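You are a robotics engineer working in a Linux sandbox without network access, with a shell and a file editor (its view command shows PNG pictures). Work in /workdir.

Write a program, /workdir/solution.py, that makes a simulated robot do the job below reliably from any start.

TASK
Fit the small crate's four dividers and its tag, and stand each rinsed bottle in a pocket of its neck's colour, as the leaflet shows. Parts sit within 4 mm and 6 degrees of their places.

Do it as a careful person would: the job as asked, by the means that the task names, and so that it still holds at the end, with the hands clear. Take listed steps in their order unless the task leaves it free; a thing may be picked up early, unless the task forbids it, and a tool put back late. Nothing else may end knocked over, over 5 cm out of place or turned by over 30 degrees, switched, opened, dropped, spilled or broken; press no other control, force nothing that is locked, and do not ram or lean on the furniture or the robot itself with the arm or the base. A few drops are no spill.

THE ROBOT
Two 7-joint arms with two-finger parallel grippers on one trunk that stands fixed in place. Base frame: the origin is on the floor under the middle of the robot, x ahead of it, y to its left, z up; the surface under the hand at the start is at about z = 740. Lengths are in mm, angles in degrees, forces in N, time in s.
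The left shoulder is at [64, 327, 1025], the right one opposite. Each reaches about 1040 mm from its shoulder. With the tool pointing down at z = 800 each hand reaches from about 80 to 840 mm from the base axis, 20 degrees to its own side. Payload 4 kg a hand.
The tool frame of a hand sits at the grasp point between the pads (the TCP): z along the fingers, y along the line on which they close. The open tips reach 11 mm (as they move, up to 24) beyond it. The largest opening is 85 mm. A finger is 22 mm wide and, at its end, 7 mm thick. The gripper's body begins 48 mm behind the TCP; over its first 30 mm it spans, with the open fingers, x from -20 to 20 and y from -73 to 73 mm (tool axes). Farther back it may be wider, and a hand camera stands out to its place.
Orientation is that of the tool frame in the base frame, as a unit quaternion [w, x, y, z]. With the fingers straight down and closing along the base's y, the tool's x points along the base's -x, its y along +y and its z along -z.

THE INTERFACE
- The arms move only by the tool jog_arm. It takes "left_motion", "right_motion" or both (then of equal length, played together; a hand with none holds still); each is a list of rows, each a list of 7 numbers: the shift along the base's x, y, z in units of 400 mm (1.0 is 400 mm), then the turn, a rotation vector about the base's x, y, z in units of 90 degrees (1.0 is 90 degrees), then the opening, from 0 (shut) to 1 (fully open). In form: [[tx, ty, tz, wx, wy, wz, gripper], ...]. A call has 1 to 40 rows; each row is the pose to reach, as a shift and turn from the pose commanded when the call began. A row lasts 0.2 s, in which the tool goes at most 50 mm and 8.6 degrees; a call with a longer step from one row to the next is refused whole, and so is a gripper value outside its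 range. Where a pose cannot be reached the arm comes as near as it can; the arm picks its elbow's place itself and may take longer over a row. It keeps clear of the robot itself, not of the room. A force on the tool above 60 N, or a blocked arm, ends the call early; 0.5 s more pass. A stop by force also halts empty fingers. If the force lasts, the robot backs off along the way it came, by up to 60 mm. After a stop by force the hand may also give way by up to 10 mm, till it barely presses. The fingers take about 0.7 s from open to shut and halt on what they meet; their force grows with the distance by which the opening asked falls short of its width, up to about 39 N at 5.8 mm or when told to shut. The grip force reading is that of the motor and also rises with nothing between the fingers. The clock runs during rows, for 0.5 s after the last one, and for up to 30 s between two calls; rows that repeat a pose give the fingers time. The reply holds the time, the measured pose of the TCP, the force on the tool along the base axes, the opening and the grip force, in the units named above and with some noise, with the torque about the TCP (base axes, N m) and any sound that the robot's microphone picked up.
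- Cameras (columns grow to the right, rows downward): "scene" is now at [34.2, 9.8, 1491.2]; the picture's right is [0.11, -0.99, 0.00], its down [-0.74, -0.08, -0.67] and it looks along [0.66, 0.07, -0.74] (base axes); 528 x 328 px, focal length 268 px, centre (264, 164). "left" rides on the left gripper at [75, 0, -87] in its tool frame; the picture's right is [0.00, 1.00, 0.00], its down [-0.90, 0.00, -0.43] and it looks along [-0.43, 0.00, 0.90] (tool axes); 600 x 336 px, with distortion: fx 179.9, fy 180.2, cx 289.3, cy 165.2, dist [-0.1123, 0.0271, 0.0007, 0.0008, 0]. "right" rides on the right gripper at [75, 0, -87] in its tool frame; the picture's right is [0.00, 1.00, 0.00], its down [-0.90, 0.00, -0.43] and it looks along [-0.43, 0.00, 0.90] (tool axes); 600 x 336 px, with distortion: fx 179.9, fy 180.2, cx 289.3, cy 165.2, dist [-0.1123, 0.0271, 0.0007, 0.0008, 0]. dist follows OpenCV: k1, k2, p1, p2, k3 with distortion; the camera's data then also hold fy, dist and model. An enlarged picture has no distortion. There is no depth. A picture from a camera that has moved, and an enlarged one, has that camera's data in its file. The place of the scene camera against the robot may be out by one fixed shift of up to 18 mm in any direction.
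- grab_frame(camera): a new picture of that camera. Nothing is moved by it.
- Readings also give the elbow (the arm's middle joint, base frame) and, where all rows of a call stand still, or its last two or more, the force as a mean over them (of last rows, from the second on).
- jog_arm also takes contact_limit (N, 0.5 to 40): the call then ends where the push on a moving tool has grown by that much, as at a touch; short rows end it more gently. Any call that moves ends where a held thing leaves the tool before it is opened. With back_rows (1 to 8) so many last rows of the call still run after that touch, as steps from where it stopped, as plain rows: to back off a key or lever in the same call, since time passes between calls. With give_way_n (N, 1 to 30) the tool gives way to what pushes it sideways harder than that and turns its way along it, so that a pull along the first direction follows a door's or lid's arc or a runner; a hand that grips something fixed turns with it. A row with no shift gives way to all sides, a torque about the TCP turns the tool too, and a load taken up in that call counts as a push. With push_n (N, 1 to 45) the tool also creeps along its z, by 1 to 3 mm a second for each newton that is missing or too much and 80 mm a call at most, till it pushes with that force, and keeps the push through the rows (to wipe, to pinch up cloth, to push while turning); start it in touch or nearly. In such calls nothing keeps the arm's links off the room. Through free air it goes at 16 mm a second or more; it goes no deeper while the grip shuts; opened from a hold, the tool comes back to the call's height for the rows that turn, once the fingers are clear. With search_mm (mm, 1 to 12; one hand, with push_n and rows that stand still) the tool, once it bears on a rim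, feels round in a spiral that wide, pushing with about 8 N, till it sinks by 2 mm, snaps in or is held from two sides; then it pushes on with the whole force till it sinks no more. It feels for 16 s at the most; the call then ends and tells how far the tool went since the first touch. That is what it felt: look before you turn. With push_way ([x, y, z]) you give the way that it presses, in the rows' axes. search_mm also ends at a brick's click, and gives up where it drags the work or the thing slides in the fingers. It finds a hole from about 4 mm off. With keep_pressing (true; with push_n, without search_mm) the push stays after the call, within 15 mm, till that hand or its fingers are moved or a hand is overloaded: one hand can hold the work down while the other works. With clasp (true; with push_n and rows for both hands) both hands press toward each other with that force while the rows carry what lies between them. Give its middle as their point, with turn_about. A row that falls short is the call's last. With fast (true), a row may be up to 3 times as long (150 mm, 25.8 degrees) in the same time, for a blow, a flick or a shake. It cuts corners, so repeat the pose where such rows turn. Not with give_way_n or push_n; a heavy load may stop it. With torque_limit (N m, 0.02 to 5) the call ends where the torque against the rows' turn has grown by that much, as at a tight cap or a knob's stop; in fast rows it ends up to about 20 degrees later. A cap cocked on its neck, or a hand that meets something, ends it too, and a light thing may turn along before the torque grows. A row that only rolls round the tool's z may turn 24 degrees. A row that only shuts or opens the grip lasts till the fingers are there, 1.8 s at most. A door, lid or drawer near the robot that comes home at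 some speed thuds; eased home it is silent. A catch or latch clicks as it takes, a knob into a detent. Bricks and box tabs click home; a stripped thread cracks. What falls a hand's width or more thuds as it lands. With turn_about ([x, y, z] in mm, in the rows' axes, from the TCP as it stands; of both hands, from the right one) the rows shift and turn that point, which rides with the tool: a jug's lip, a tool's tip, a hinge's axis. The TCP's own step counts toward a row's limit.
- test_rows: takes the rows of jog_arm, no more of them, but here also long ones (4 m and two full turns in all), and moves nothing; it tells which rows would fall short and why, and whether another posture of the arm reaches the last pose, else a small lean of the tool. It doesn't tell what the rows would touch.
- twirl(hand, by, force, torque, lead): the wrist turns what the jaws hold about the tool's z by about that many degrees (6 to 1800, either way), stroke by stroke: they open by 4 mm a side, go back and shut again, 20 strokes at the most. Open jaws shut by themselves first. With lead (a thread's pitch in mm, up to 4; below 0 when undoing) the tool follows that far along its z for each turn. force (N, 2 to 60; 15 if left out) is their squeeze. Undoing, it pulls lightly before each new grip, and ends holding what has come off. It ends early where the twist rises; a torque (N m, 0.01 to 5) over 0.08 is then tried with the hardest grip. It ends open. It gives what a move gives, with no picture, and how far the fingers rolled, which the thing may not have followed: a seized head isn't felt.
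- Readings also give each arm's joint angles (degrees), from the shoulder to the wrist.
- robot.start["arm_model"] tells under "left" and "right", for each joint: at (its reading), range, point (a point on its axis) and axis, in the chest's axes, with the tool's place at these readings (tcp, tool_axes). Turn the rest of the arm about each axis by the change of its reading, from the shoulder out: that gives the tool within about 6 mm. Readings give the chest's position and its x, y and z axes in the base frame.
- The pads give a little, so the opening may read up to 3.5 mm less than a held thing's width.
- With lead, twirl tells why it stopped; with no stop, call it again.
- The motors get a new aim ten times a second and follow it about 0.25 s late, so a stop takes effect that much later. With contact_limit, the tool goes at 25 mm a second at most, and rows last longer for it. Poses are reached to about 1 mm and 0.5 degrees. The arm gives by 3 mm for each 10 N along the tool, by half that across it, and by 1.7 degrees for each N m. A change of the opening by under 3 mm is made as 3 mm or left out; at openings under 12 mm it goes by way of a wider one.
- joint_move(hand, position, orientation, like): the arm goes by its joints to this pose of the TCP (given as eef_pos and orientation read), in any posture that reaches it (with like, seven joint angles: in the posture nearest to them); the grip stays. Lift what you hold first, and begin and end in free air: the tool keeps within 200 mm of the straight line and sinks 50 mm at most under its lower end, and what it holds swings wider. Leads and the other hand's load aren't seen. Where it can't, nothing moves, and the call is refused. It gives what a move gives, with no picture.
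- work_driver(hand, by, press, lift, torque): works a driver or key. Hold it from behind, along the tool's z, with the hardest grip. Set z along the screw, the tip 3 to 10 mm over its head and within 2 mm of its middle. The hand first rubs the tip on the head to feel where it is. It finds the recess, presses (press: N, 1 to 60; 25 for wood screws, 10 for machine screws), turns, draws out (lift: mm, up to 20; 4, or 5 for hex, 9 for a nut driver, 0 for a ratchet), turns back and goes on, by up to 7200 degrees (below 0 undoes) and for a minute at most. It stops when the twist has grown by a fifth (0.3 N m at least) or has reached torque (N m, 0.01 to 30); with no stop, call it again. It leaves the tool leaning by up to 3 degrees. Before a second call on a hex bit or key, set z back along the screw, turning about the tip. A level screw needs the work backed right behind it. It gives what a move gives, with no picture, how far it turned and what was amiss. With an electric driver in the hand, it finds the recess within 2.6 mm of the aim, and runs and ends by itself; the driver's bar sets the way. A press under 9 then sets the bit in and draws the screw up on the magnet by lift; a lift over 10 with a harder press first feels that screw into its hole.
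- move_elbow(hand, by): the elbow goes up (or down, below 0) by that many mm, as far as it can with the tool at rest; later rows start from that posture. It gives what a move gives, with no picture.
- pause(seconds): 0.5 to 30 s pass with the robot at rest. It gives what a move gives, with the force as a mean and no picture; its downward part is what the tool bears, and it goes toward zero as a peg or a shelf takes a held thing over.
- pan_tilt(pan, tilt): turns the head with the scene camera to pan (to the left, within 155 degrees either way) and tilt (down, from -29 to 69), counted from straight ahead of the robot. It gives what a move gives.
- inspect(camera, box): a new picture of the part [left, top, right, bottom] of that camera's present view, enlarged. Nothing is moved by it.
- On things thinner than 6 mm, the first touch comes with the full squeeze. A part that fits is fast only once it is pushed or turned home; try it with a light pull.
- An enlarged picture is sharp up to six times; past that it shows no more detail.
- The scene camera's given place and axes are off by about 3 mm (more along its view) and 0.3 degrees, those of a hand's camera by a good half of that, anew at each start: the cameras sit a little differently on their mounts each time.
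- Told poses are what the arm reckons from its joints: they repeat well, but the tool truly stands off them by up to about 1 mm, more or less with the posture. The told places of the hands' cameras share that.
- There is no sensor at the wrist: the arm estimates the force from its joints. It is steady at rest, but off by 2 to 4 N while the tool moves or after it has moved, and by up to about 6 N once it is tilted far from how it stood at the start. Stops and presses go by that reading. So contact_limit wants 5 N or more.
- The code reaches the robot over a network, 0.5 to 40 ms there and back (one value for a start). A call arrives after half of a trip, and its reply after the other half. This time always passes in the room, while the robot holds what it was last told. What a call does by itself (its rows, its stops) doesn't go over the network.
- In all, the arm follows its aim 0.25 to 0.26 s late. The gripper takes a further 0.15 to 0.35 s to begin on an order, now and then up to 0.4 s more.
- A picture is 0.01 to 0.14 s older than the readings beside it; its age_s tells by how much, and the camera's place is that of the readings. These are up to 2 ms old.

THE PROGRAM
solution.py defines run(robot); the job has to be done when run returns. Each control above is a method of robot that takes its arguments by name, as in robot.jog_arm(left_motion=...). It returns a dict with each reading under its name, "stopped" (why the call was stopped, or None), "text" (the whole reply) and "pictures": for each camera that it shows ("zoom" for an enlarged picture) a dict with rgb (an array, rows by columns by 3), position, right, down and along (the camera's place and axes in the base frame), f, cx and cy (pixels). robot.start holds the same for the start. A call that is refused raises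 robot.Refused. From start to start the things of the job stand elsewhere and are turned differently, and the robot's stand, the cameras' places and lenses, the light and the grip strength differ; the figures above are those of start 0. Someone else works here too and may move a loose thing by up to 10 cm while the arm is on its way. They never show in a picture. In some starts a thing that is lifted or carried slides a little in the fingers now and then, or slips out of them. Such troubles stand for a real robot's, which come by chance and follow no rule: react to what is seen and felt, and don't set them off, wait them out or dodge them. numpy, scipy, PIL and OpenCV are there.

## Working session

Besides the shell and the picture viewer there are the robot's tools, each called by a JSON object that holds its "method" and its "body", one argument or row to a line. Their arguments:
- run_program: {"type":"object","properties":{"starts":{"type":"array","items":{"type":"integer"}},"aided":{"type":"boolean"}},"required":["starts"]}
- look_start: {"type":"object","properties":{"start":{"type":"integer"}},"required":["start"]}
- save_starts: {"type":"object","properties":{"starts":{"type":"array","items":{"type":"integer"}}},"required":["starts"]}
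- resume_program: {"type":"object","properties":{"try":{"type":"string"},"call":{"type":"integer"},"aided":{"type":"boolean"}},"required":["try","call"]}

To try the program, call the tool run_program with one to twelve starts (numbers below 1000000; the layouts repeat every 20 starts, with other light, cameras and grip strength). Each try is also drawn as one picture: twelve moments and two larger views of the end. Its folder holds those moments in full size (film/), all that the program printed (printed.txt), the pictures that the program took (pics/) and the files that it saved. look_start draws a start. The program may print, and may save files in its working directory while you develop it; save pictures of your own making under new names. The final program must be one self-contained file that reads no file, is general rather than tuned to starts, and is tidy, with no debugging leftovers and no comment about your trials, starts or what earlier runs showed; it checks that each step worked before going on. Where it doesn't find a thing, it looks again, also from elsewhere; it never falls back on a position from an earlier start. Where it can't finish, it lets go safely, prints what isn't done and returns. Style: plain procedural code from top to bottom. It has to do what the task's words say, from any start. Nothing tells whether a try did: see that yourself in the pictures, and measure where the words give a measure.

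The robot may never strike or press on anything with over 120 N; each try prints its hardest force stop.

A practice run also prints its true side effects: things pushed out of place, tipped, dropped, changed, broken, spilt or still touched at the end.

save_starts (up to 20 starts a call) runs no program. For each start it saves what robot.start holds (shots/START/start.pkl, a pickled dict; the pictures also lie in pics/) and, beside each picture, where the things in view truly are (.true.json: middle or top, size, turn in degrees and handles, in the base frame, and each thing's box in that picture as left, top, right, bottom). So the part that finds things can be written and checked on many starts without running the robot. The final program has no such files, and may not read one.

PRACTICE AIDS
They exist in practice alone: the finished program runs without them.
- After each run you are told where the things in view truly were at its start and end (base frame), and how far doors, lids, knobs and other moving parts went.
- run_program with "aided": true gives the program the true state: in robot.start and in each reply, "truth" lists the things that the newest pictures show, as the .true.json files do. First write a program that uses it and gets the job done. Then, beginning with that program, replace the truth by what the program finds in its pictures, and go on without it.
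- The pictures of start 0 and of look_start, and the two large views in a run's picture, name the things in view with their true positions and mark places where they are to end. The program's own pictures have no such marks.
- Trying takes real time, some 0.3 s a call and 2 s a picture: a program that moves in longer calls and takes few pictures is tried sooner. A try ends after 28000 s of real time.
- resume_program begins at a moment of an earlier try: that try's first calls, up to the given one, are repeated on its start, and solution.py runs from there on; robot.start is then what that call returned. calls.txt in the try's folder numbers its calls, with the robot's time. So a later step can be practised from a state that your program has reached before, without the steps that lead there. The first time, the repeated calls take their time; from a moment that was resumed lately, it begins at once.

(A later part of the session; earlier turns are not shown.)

View /workdir/v/m.png

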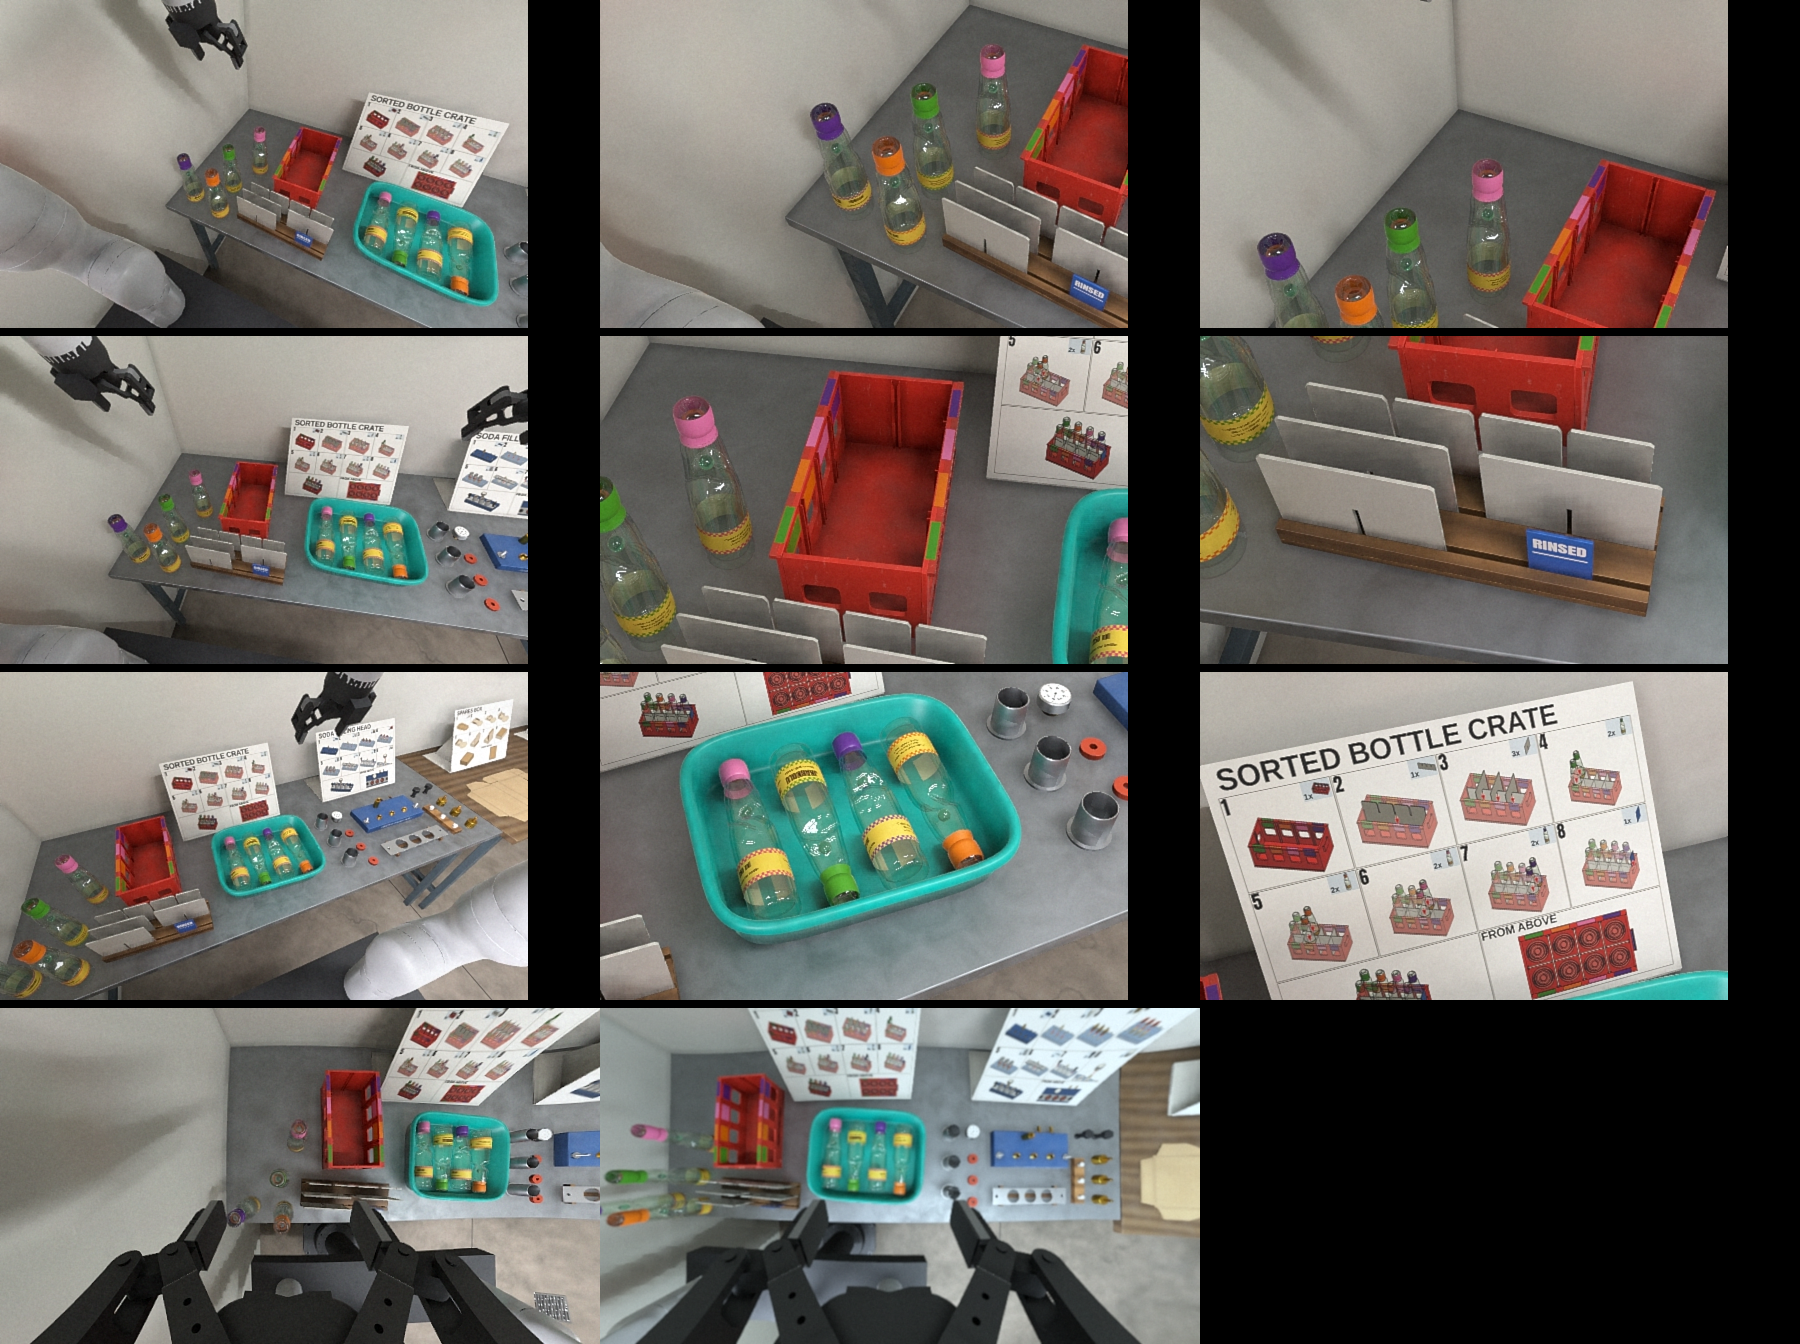

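View /workdir/v/m2.png

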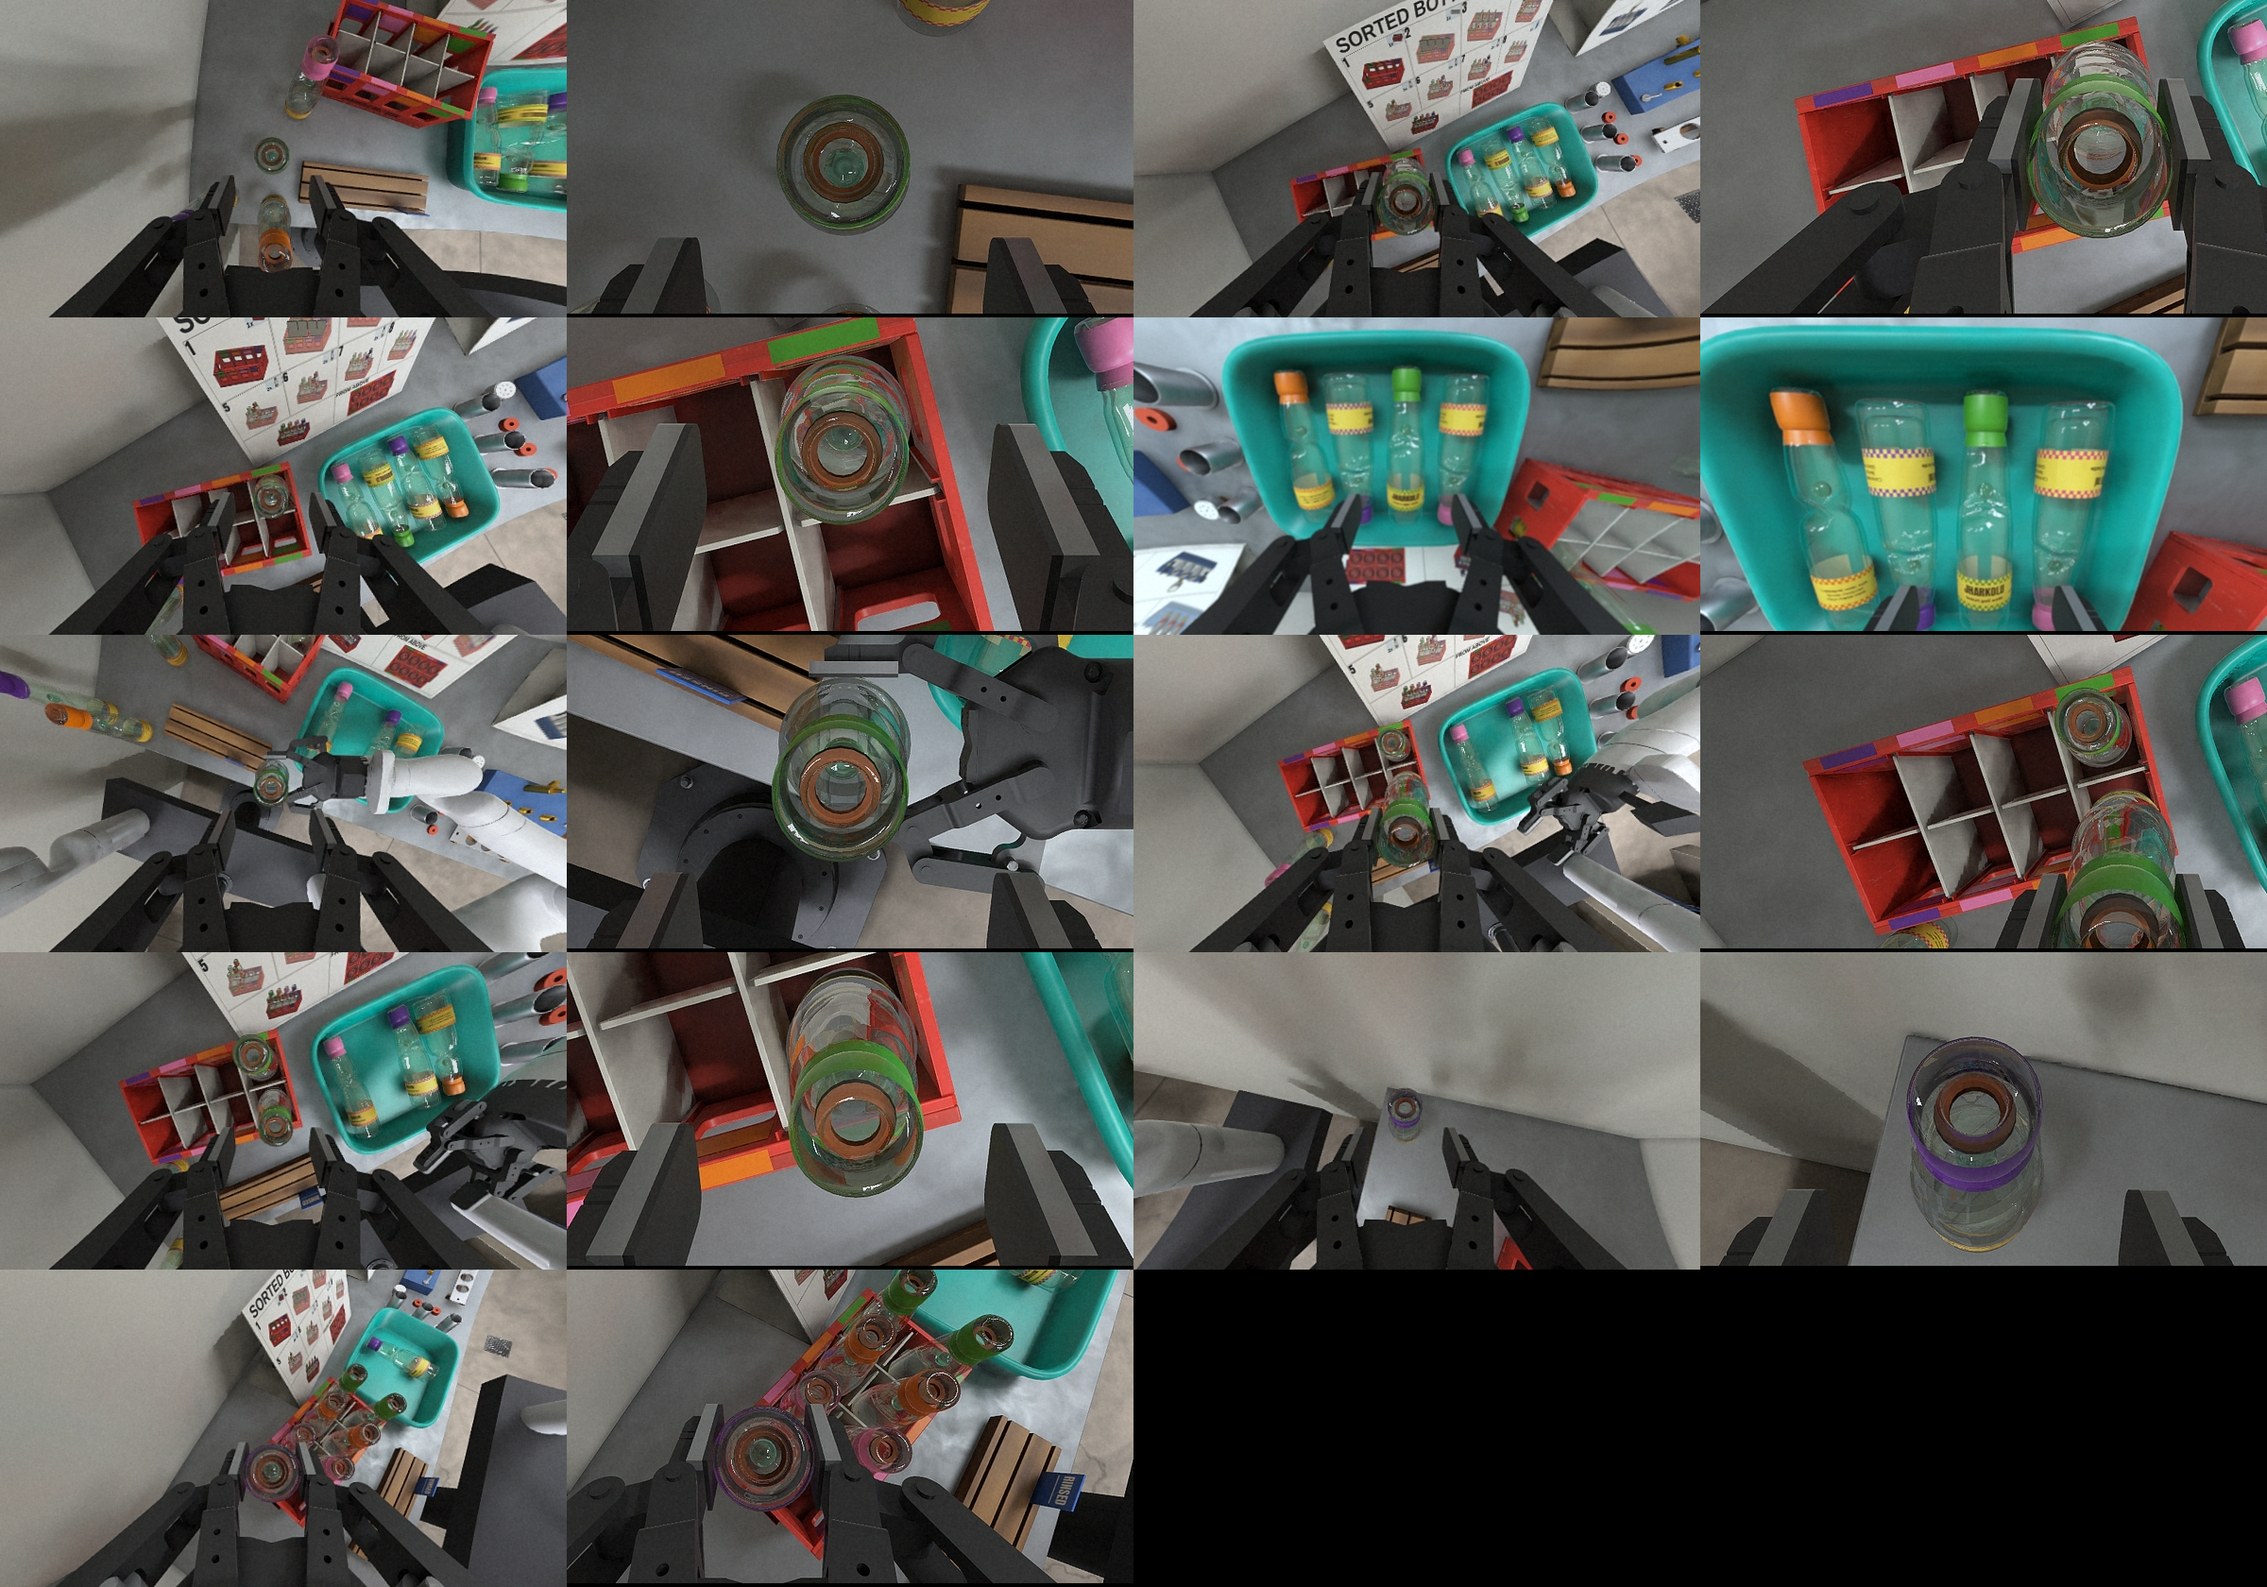

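```bash
cd /workdir && ls -la . src runs | head -100 && wc -l src/*.py && cat build.sh
```

```text
.:
total 136
drwxr-xr-x  9 agent agent  4096 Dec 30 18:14 .
drwxr-xr-x 22 root  root   4096 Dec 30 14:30 ..
drwxr-xr-x  2 agent agent  4096 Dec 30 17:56 __pycache__
-rwxr-xr-x  1 agent agent   201 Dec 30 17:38 build.sh
-rw-r--r--  1 agent agent  1232 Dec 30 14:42 dv.py
-rw-r--r--  1 agent agent  5652 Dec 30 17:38 fake.py
-rw-r--r--  1 agent agent  1500 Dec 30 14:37 kin0.py
-rw-r--r--  1 agent agent   828 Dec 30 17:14 lay.py
-rw-r--r--  1 agent agent  3309 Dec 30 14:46 lib0.py
-rw-r--r--  1 agent agent   571 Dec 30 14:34 mont.py
drwxr-xr-x  2 agent agent  4096 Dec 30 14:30 pics
-rw-r--r--  1 agent agent   593 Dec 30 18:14 pics.py
drwxr-xr-x 11 agent agent  4096 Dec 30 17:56 runs
drwxr-xr-x 22 agent agent  4096 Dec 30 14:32 shots
-rw-r--r--  1 agent agent 56398 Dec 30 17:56 solution.py
drwxr-xr-x  2 agent agent  4096 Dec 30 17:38 src
-rw-r--r--  1 agent agent  1136 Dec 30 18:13 st1.py
drwxr-xr-x  3 agent agent  4096 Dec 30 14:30 start0
drwxr-xr-x  2 agent agent  4096 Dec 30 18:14 v

runs:
total 44
drwxr-xr-x 11 agent agent 4096 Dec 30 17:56 .
drwxr-xr-x  9 agent agent 4096 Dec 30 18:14 ..
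drwxr-xr-x  3 agent agent 4096 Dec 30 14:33 002_start1
drwxr-xr-x  4 agent agent 4096 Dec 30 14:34 003_start0
drwxr-xr-x  4 agent agent 4096 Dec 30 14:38 004_start7
drwxr-xr-x  4 agent agent 4096 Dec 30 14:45 005_start0
drwxr-xr-x  4 agent agent 4096 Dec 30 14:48 006_start7
drwxr-xr-x  4 agent agent 4096 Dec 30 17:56 007_start1
drwxr-xr-x  4 agent agent 4096 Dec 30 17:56 007_start7
drwxr-xr-x  4 agent agent 4096 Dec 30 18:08 008_start1
drwxr-xr-x  4 agent agent 4096 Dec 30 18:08 008_start7

src:
total 72
drwxr-xr-x 2 agent agent  4096 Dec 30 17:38 .
drwxr-xr-x 9 agent agent  4096 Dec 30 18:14 ..
-rw-r--r-- 1 agent agent  7958 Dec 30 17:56 a_base.py
-rw-r--r-- 1 agent agent 12615 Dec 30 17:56 b_plan.py
-rw-r--r-- 1 agent agent  1898 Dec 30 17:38 c_see.py
-rw-r--r-- 1 agent agent 10301 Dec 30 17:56 dev.py
-rw-r--r-- 1 agent agent 23626 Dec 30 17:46 e_steps.py
  215 src/a_base.py
  274 src/b_plan.py
   50 src/c_see.py
  250 src/dev.py
  482 src/e_steps.py
 1271 total
#!/bin/sh
# build.sh [dev file] -> solution.py
cd /workdir; cat src/a_base.py src/b_plan.py src/c_see.py $(ls src/d_*.py 2>/dev/null) src/e_steps.py $1 > solution.py; python3 -m py_compile solution.py
```

```bash
cd /workdir && cat src/a_base.py src/b_plan.py
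```

```text
"""Fit the crate's dividers, sort the bottles into it and put its tag in, in the leaflet's order.

Lengths are in mm and angles in degrees, in the robot's base frame. The crate's own frame has
its origin in the middle of the pockets and x toward the purple end.
"""
import itertools
import math

import cv2
import numpy as np
from scipy.optimize import least_squares
from scipy.sparse.csgraph import dijkstra
from scipy.spatial.transform import Rotation

# ---------------------------------------------------------------------------- the things

TABLE = 740.0
COLOURS = ("green", "orange", "pink", "purple")
PITCH = 69.0                       # from pocket to pocket
RIM = TABLE + 120.0
FLOOR = TABLE + 6.0                # inside the crate
CRATE_HALF = np.array([153.0, 82.0])
HOLDER_X, HOLDER_TOP, HOLDER_FLOOR = 146.3, TABLE + 102.0, TABLE + 75.0
LONG, SHORT, DIVIDER_HEIGHT, THICK = 274.0, 136.0, 110.0, 3.0
TAG_WIDTH, TAG_HEIGHT = 50.0, 75.0
RACK_FLOOR = TABLE + 8.0
RACK_HALF = np.array([150.0, 46.0])
TUB_RIM = TABLE + 70.0
BOTTLE_HEIGHT, BOTTLE_RADIUS, COLLAR_RADIUS = 228.0, 29.0, 18.0
COLLAR_GRIP, BODY_GRIP = 215.0, 100.0      # above the bottle's foot
WALL_MIDDLE, WALL_THICK = 75.5, 13.0       # of the crate's long walls, at the rim
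CLUTTER_TOP = TABLE + 270.0        # nothing on the table is taller

# ---------------------------------------------------------------------------- the robot

HANDS = ("left", "right")
UP = np.array([0.0, 0.0, 1.0])
FINGERS_DOWN = np.diag([1.0, -1.0, -1.0])  # the hand's camera is on the far side
HOME = np.array([0.0, -8.0, 0.0, 82.0, 0.0, 80.0, 0.0])
WRIST_BACK = 309.0                 # from the TCP to the wrist's middle
WRIST_REACH = 715.0                # from the shoulder, with the elbow still a little bent
FULL_OPENING = 85.0
TIP = 24.0                         # from the TCP to the ends of the shut fingers
UNFIT = 1000.0                     # the cost from which a route is not taken

# ---------------------------------------------------------------------------- how things are handled

PLATE_GRIP, TAG_GRIP = DIVIDER_HEIGHT - 8.0, TAG_HEIGHT - 3.0      # the TCP above their lower edge
BODY_SHORT = 4.0                   # the TCP stays this far short of a lying bottle's axis
PLATE_OPENING, TAG_OPENING, COLLAR_OPENING, BODY_OPENING = 24.0, 62.0, 56.0, 68.0
PLATE_CARRY, BOTTLE_CARRY = RIM + PLATE_GRIP + 18.0, RIM + COLLAR_GRIP + 20.0    # heights of the TCP
TAG_CARRY, HAND_OVER = RIM + TAG_GRIP + 8.0, TABLE + 210.0
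PLATE_TILTS, BOTTLE_TILTS, TAG_TILTS = (0, 12, -12, 25, -25), (0, 14, 27, 40), (10, 17, 25)
NUDGES = [(0, 0, 0), (1.5, 0, 0), (-1.5, 0, 0), (0, 1.5, 0), (0, -1.5, 0), (3, 0, 0), (-3, 0, 0)]

S = {}    # the robot, its latest readings and its models
W = {}    # what has been seen of the table


class Setback(Exception):
    """A step did not work; it may be tried again after a new look."""


# ---------------------------------------------------------------------------- geometry

def unit(v):
    return np.asarray(v, float) / np.linalg.norm(v, axis=-1, keepdims=True)


def turn_by(vector):
    """The rotation matrix of a rotation vector in degrees."""
    return Rotation.from_rotvec(vector, degrees=True).as_matrix()


def turn_between(a, b):
    """The rotation vector, in degrees, that takes the frames a to the frames b."""
    return Rotation.from_matrix(b @ np.swapaxes(a, -1, -2)).as_rotvec(degrees=True)


def yawed(angle):
    c, s = math.cos(math.radians(angle)), math.sin(math.radians(angle))
    return np.array([[c, -s, 0.0], [s, c, 0.0], [0.0, 0.0, 1.0]])


def heading(v):
    return math.degrees(math.atan2(v[1], v[0]))


def wrapped(angle):
    return (angle + 180.0) % 360.0 - 180.0


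def frame(z, x):
    """The frame with this z axis whose x axis is nearest to x."""
    z = unit(z)
    x = unit(x - z * np.dot(x, z))
    return np.stack([x, np.cross(z, x), z], axis=1)


def pointing(yaw, tilt=0.0):
    """The tool with its camera toward yaw and its fingers leaning that way by tilt."""
    return yawed(yaw) @ turn_by([0.0, -tilt, 0.0]) @ FINGERS_DOWN


def at_height(p, z):
    return np.array([p[0], p[1], z])


def placed(place, points):
    """Points of a thing's own frame in the base frame; place is its x, y and yaw."""
    return np.asarray(points, float) @ yawed(place[2]).T + [place[0], place[1], 0.0]


def box_distance(points, place, half, top):
    """How far the points are from a box that stands on the table; below 0 inside it."""
    local = (points - [place[0], place[1], 0.0]) @ yawed(place[2])
    d = np.stack([abs(local[..., 0]) - half[0], abs(local[..., 1]) - half[1], local[..., 2] - top], -1)
    return np.linalg.norm(np.maximum(d, 0.0), axis=-1) + np.minimum(d.max(-1), 0.0)


def segment_distance(points, a, b):
    along = np.clip(((points - a) * (b - a)).sum(-1) / (((b - a) ** 2).sum(-1) + 1e-9), 0.0, 1.0)
    return np.linalg.norm(points - a - along[..., None] * (b - a), axis=-1)


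def pocket(crate, colour, side):
    """The middle of a pocket's floor."""
    return placed(crate, [(COLOURS.index(colour) - 1.5) * PITCH, side * PITCH / 2, FLOOR])


# ---------------------------------------------------------------------------- readings and moves

def call(control, **arguments):
    reply = getattr(S["robot"], control)(**arguments)
    if "left_eef_pos" in reply:
        S["now"] = reply
    return reply


def pose(hand):
    w, x, y, z = S["now"][hand + "_orientation"]
    return np.array(S["now"][hand + "_eef_pos"], float), Rotation.from_quat([x, y, z, w]).as_matrix()


def joints(hand):
    return np.array(S["now"][hand + "_joint angles"], float)


def opening(hand):
    return S["now"][hand + "_opening"]


def other(hand):
    return "right" if hand == "left" else "left"


def send(hand, path, **options):
    """Run poses as rows of one call and return why it stopped, if it did."""
    p0, R0 = pose(hand)
    grip = S["grip"][hand] / FULL_OPENING
    rows = [[float(v) for v in (*(p - p0) / 400.0, *turn_between(R0, R) / 90.0, grip)] for p, R in path]
    return call("jog_arm", **{hand + "_motion": rows}, **options)["stopped"]


def eased(a, b, step):
    """The poses of a straight move from a to b that starts and ends gently."""
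    turn = turn_between(a[1], b[1])
    count = math.ceil(max(np.linalg.norm(b[0] - a[0]) / step, np.linalg.norm(turn) / (step / 5.6), 1e-6)) + 2
    speed = np.minimum(np.minimum(np.arange(1, count + 1), np.arange(count, 0, -1)), 3)
    return [(a[0] + f * (b[0] - a[0]), turn_by(f * turn) @ a[1]) for f in np.cumsum(speed) / speed.sum()]


def move(hand, *poses, step=45.0):
    """Go through the poses in straight lines, in free air."""
    for goal in poses:
        path = eased(pose(hand), goal, step)
        for first in range(0, len(path), 22):
            stopped = send(hand, path[first:first + 22])
            if stopped:
                raise Setback(stopped)
        if np.linalg.norm(pose(hand)[0] - goal[0]) > 12.0:
            raise Setback(f"the {hand} hand fell short")


def settle(hand, goal, steps=True):
    """Go to a pose and take out what the readings show to be left over."""
    if steps:
        move(hand, goal, step=30.0)
    for _ in range(2):
        p, R = pose(hand)
        if np.linalg.norm(p - goal[0]) < 0.5 and np.linalg.norm(turn_between(R, goal[1])) < 0.2:
            break
        send(hand, [goal, goal])


def feel(hand, goal, limit=7.0, step=20.0):
    """Creep to a pose; True if something was touched on the way."""
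    p, R = pose(hand)
    count = math.ceil(np.linalg.norm(goal[0] - p) / step + 1e-6)
    turn = turn_between(R, goal[1])
    path = [(p + (goal[0] - p) * k / count, turn_by(turn * k / count) @ R) for k in range(1, count + 1)]
    return bool(send(hand, path, contact_limit=limit))


def set_grip(hand, width):
    if abs(width - S["grip"][hand]) > 1.0:
        S["grip"][hand] = width
        send(hand, [pose(hand)] * 2)


def shifted(hand, by):
    p, R = pose(hand)
    return p + by, R


# ---------------------------------------------------------------------------- the arms' model

def read_arm_model(start, hand):
    model = start["arm_model"][hand]
    chest, axes = np.array(start["chest position"]), np.array(start["chest axes"]).T
    spin = np.array([np.cross(np.eye(3), axis) for axis in unit(np.array(model["axis"]) @ axes.T)])
    points = np.array(model["point"]) @ axes.T + chest
    return {"at": np.array(model["at"]), "range": np.array(model["range"]), "points": points,
            "axes": unit(np.array(model["axis"]) @ axes.T), "spin": spin, "spin2": spin @ spin,
            "tcp": axes @ model["tcp"] + chest, "tool": axes @ np.array(model["tool_axes"]).T,
            "shoulder": at_height(points[0], points[1][2])}


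def forward(hand, q):
    """For rows of joint angles: the TCP, the tool's frame, and each joint's point and axis."""
    arm = S["arm"][hand]
    change = np.radians(np.atleast_2d(q) - arm["at"])[..., None, None]
    turns = np.eye(3) + np.sin(change) * arm["spin"] + (1 - np.cos(change)) * arm["spin2"]
    R, t = np.tile(np.eye(3), (len(turns), 1, 1)), np.zeros((len(turns), 3))
    points, axes = np.zeros((2, len(turns), 7, 3))
    for j in range(7):
        points[:, j], axes[:, j] = R @ arm["points"][j] + t, R @ arm["axes"][j]
        R = R @ turns[:, j]
        t = points[:, j] - R @ arm["points"][j]
    return R @ arm["tcp"] + t, R @ arm["tool"], points, axes


def inverse(hand, p, R, q, rounds):
    """Joint angles near q for the poses, by least motion as in jog_arm, and how far they miss."""
    low, high = S["arm"][hand]["range"].T
    for _ in range(rounds):
        tcp, tool, points, axes = forward(hand, q)
        error = np.hstack([(p - tcp) / 300.0, np.radians(turn_between(tool, R))])
        jacobian = np.concatenate([np.cross(axes, tcp[:, None] - points) / 300.0, axes], 2)
        square = jacobian.transpose(0, 2, 1) @ jacobian + 1e-3 * np.eye(6)
        change = (jacobian @ np.linalg.solve(square, error[..., None]))[..., 0]
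        change *= np.minimum(1.0, 0.5 / (abs(change).max(1, keepdims=True) + 1e-9))
        q = np.clip(q + np.degrees(change), low, high)
    return q, 300.0 * np.linalg.norm(error, axis=1)


def hand_balls(width):
    """Balls (x, y, z, radius) in the tool's frame that enclose the hand; the first six are its fingers."""
    pairs = [(0, width / 2 + 4, 12, 10), (0, width / 2 + 7, -10, 12), (0, width / 2 + 20, -36, 14),
             (0, 52, -70, 18), (0, 20, -66, 21), (58, 25, -150, 25)]
    single = [(-38, 0, -96, 19), (-38, 0, -122, 19), (82, 0, -104, 27), (0, 0, -115, 41),
              (0, 0, -165, 41), (0, 0, -215, 41), (0, 0, -262, 45), (0, 0, -WRIST_BACK, 50)]
    return np.array([(x, side * y, z, r) for x, y, z, r in pairs for side in (1, -1)] + single, float)


def balls_at(p, R, balls):
    return p[..., None, :] + balls[:, :3] @ np.swapaxes(R, -1, -2)


def link_balls(points):
    """Middles of balls of radius 50 along the upper arm and the forearm."""
    shoulder, elbow, wrist = points[:, 1], points[:, 3], points[:, 5]
    return np.stack([shoulder + f * (elbow - shoulder) for f in (0.4, 0.6, 0.8, 1.0)]
                    + [elbow + f * (wrist - elbow) for f in (0.25, 0.5, 0.75)], 1)


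def arm_balls(hand, q, width):
    """Middles and radii of the balls that enclose a whole arm."""
    tcp, tool, points, _ = forward(hand, q)
    balls = hand_balls(width)
    return (np.concatenate([balls_at(tcp, tool, balls), link_balls(points)], 1),
            np.concatenate([balls[:, 3], np.full(7, 50.0)]))


# ---------------------------------------------------------------------------- choosing routes

def penalty(margin, hard, soft):
    """0 where the margin is ample, growing as it shrinks, and unfit under the hard bound."""
    return 30.0 * np.clip((soft - margin) / (soft - hard), 0.0, 3.0) ** 2 + UNFIT * (margin < hard)


def is_upright(bottle):
    return bottle["axis"][2] > 0.9


def bottle_distance(points, bottle):
    foot, axis = bottle["foot"], bottle["axis"]
    body = segment_distance(points, foot + 25.0 * axis, foot + 125.0 * axis) - BOTTLE_RADIUS
    neck = segment_distance(points, foot + 125.0 * axis, foot + 213.0 * axis) - COLLAR_RADIUS - 3.0
    return np.minimum(body, neck)


def wall_distance(points):
    """Walls stand left of and behind the table, no nearer than the things on it."""
    return np.minimum(W["left_bound"] - points[..., 1], W["far_bound"] - points[..., 0])


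def clearance(points, radii, spare):
    """How far the balls keep from the standing bottles, the walls and the robot's mast."""
    gap = np.minimum(wall_distance(points), np.linalg.norm(points[..., :2], axis=-1) - 110.0)
    for bottle in W["bottles"]:
        if bottle is not spare and is_upright(bottle):
            gap = np.minimum(gap, bottle_distance(points, bottle))
    return (gap - radii).min(-1)


def low_clearance(points, radii):
    """How far the balls keep from the table, the crate, the rack and the tub."""
    gap = points[..., 2] - TABLE
    for place, half, top in W["boxes"].values():
        gap = np.minimum(gap, box_distance(points, place, half, top))
    return (gap - radii).min(-1)


def posture_cost(hand, q, width):
    """What speaks against postures: joints near their ends, links near the room or the other arm."""
    low, high = S["arm"][hand]["range"].T
    points, radii = arm_balls(hand, q, width)
    theirs, their_radii = arm_balls(other(hand), joints(other(hand)), opening(other(hand)))
    apart = np.linalg.norm(points[:, :, None] - theirs[0], axis=-1) - radii[:, None] - their_radii
    return (penalty(np.minimum(q - low, high - q).min(1), 4.0, 20.0)
            + 0.5 * np.minimum(penalty(abs(q[:, 5]), 0.0, 20.0), 60.0)
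            + penalty(clearance(points[:, -7:], radii[-7:], None), 0.0, 40.0)
            + penalty(points[:, -7:, 2].min(1) - 50.0 - RIM, 0.0, 40.0)
            + penalty(apart.min((1, 2)), 15.0, 50.0))


def wrist_span(hand, p, R):
    return np.linalg.norm(p - WRIST_BACK * R[..., 2] - S["arm"][hand]["shoulder"], axis=-1)


def within_reach(hand, p, R):
    """The pose, drawn level toward the shoulder as far as the arm's length asks."""
    out = p - WRIST_BACK * R[:, 2] - S["arm"][hand]["shoulder"]
    level = np.hypot(out[0], out[1])
    allowed = math.sqrt(max((WRIST_REACH - 15.0) ** 2 - out[2] ** 2, 100.0 ** 2))
    return p - at_height(out, 0.0) * max(0.0, 1.0 - allowed / level), R


def raised(hand, p, R):
    """The pose, lifted until the whole hand is over everything on the table."""
    balls = hand_balls(FULL_OPENING)
    lowest = (balls_at(p, R, balls)[:, 2] - balls[:, 3]).min()
    return within_reach(hand, p + UP * max(0.0, CLUTTER_TOP + 10.0 - lowest), R)


def sampled(routes):
    """Routes of equally many poses, filled in with poses along their straight moves."""
    P = np.array([[p for p, _ in route] for route in routes])
    R = np.array([[r for _, r in route] for route in routes])
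    places, frames = [P[:, 0]], [R[:, 0]]
    for k in range(1, P.shape[1]):
        shift, turn = P[:, k] - P[:, k - 1], turn_between(R[:, k - 1], R[:, k])
        count = math.ceil(max(np.linalg.norm(shift, axis=1).max() / 35.0,
                              np.linalg.norm(turn, axis=1).max() / 12.0, 0.1))
        for f in np.arange(1, count + 1) / count:
            places.append(P[:, k - 1] + f * shift)
            frames.append(turn_by(f * turn) @ R[:, k - 1])
    return np.stack(places, 1), np.stack(frames, 1)


def hand_cost(hand, routes, width, spare=None):
    """What speaks against routes, as far as the hand alone tells."""
    P, R = sampled(routes)
    balls = hand_balls(width)
    points = balls_at(P, R, balls)
    return (penalty(clearance(points, balls[:, 3], spare).min(1), 1.0, 18.0)
            + penalty(low_clearance(points[..., 6:, :], balls[6:, 3]).min(1), 1.0, 12.0)
            + penalty(WRIST_REACH + 12.0 - wrist_span(hand, P, R).max(1), 0.0, 45.0))


def swing_cost(hand, start, goals):
    """What speaks against going by the joints from one posture to each of the goals."""
    q = (start + np.linspace(0.05, 1.0, 14)[:, None, None] * (goals - start)).reshape(-1, 7)
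    points, radii = arm_balls(hand, q, FULL_OPENING)
    cost = (posture_cost(hand, q, FULL_OPENING)
            + penalty((points[..., 2] - radii).min(1) - CLUTTER_TOP, -20.0, 0.0)
            + penalty((wall_distance(points) - radii).min(1), -10.0, 10.0))
    return cost.reshape(14, -1).max(0) + abs(goals - start).max(1) / 15.0


def seeds(hand, p, R):
    """Postures to search from: the elbow up and swung to either side, the hand rolled both ways."""
    out = p - WRIST_BACK * R[:, 2] - S["arm"][hand]["shoulder"]
    toward = heading(out) * (-1.0 if hand == "left" else 1.0)
    return [[toward + swing, 25.0, 1.2 * swing, 85.0, 0.0, 65.0, roll]
            for swing in (-35.0, 0.0, 25.0, 50.0) for roll in (-110.0, 0.0, 110.0)]


def choose(hand, routes, costs, width, spare=None, from_here=False):
    """The best of the routes: its number, the posture to begin it in and its cost.

    With from_here the routes begin at the present pose, in the present posture; else the arm
    comes down to them from above and may choose its posture there.
    """
    if from_here:
        routes = [[pose(hand)] + route for route in routes]
    else:
        routes = [[raised(hand, *route[0])] + route for route in routes]
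    costs = np.asarray(costs, float) + hand_cost(hand, routes, width, spare)
    best = None, None, UNFIT
    for batch in np.array_split(np.argsort(costs), math.ceil(len(costs) / 24))[:5]:
        if costs[batch[0]] >= best[2]:
            break
        starts = [[joints(hand)] + ([] if from_here else seeds(hand, *routes[i][0])) for i in batch]
        which = np.repeat(np.arange(len(batch)), len(starts[0]))
        P, R = sampled([routes[i] for i in batch])
        first, miss = inverse(hand, P[which, 0], R[which, 0], np.concatenate(starts), 25)
        which, first = which[miss < 2.0], first[miss < 2.0]
        if len(which) == 0:
            continue
        q, worst = first, np.zeros(len(which))
        for k in range(P.shape[1]):
            q, miss = inverse(hand, P[which, k], R[which, k], q, 3)
            worst = np.maximum(worst, posture_cost(hand, q, width) + UNFIT * (miss > 4.0))
        total = costs[batch[which]] + worst
        if not from_here:
            total += np.minimum(swing_cost(hand, joints(hand), first), 15.0 + swing_cost(hand, HOME, first))
        k = total.argmin()
        if total[k] < best[2]:
            best = int(batch[which[k]]), first[k], total[k]
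    return best


def swing(hand, goal, splits=2):
    """Go to a posture by the joints, in shorter legs if the robot refuses the whole."""
    start = joints(hand)
    if abs(goal - start).max() < 1.5:
        return
    tcp, tool, _, _ = forward(hand, goal)
    x, y, z, w = Rotation.from_matrix(tool[0]).as_quat()
    try:
        reply = call("joint_move", hand=hand, position=tcp[0].tolist(), like=goal.tolist(),
                     orientation=[float(w), float(x), float(y), float(z)])
    except S["robot"].Refused as refusal:
        if splits == 0:
            raise Setback(str(refusal))
        swing(hand, (start + goal) / 2, splits - 1)
        swing(hand, goal, splits - 1)
        return
    if reply["stopped"]:
        raise Setback(reply["stopped"])


def rise(hand):
    """Lift the hand over everything on the table."""
    goal = raised(hand, *pose(hand))
    if np.linalg.norm(goal[0] - pose(hand)[0]) > 8.0:
        move(hand, goal)


def go_home(hand):
    if abs(joints(hand) - HOME).max() > 25.0 or np.linalg.norm(pose(hand)[0] - forward(hand, HOME)[0][0]) > 10.0:
        rise(hand)
        swing(hand, HOME)


def begin_route(hand, what, routes, costs, width, spare=None):
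    """Choose among the routes, bring the hand to the first pose of the best and return its number."""
    rise(hand)
    best, posture, _ = choose(hand, routes, costs, width, spare)
    if best is None:
        raise Setback(f"the {hand} hand has no clear way to {what}")
    if swing_cost(hand, joints(hand), posture[None])[0] > 15.0 + swing_cost(hand, HOME, posture[None])[0]:
        swing(hand, HOME)
    set_grip(hand, width)
    swing(hand, posture)
    move(hand, routes[best][0])
    return best


def carry_route(hand, what, routes, costs, spare=None):
    """The number of the best route that goes on from the present posture."""
    best = choose(hand, routes, costs, opening(hand) + 12.0, spare, from_here=True)[0]
    if best is None:
        raise Setback(f"the {hand} hand has no clear way to {what}")
    return best
```

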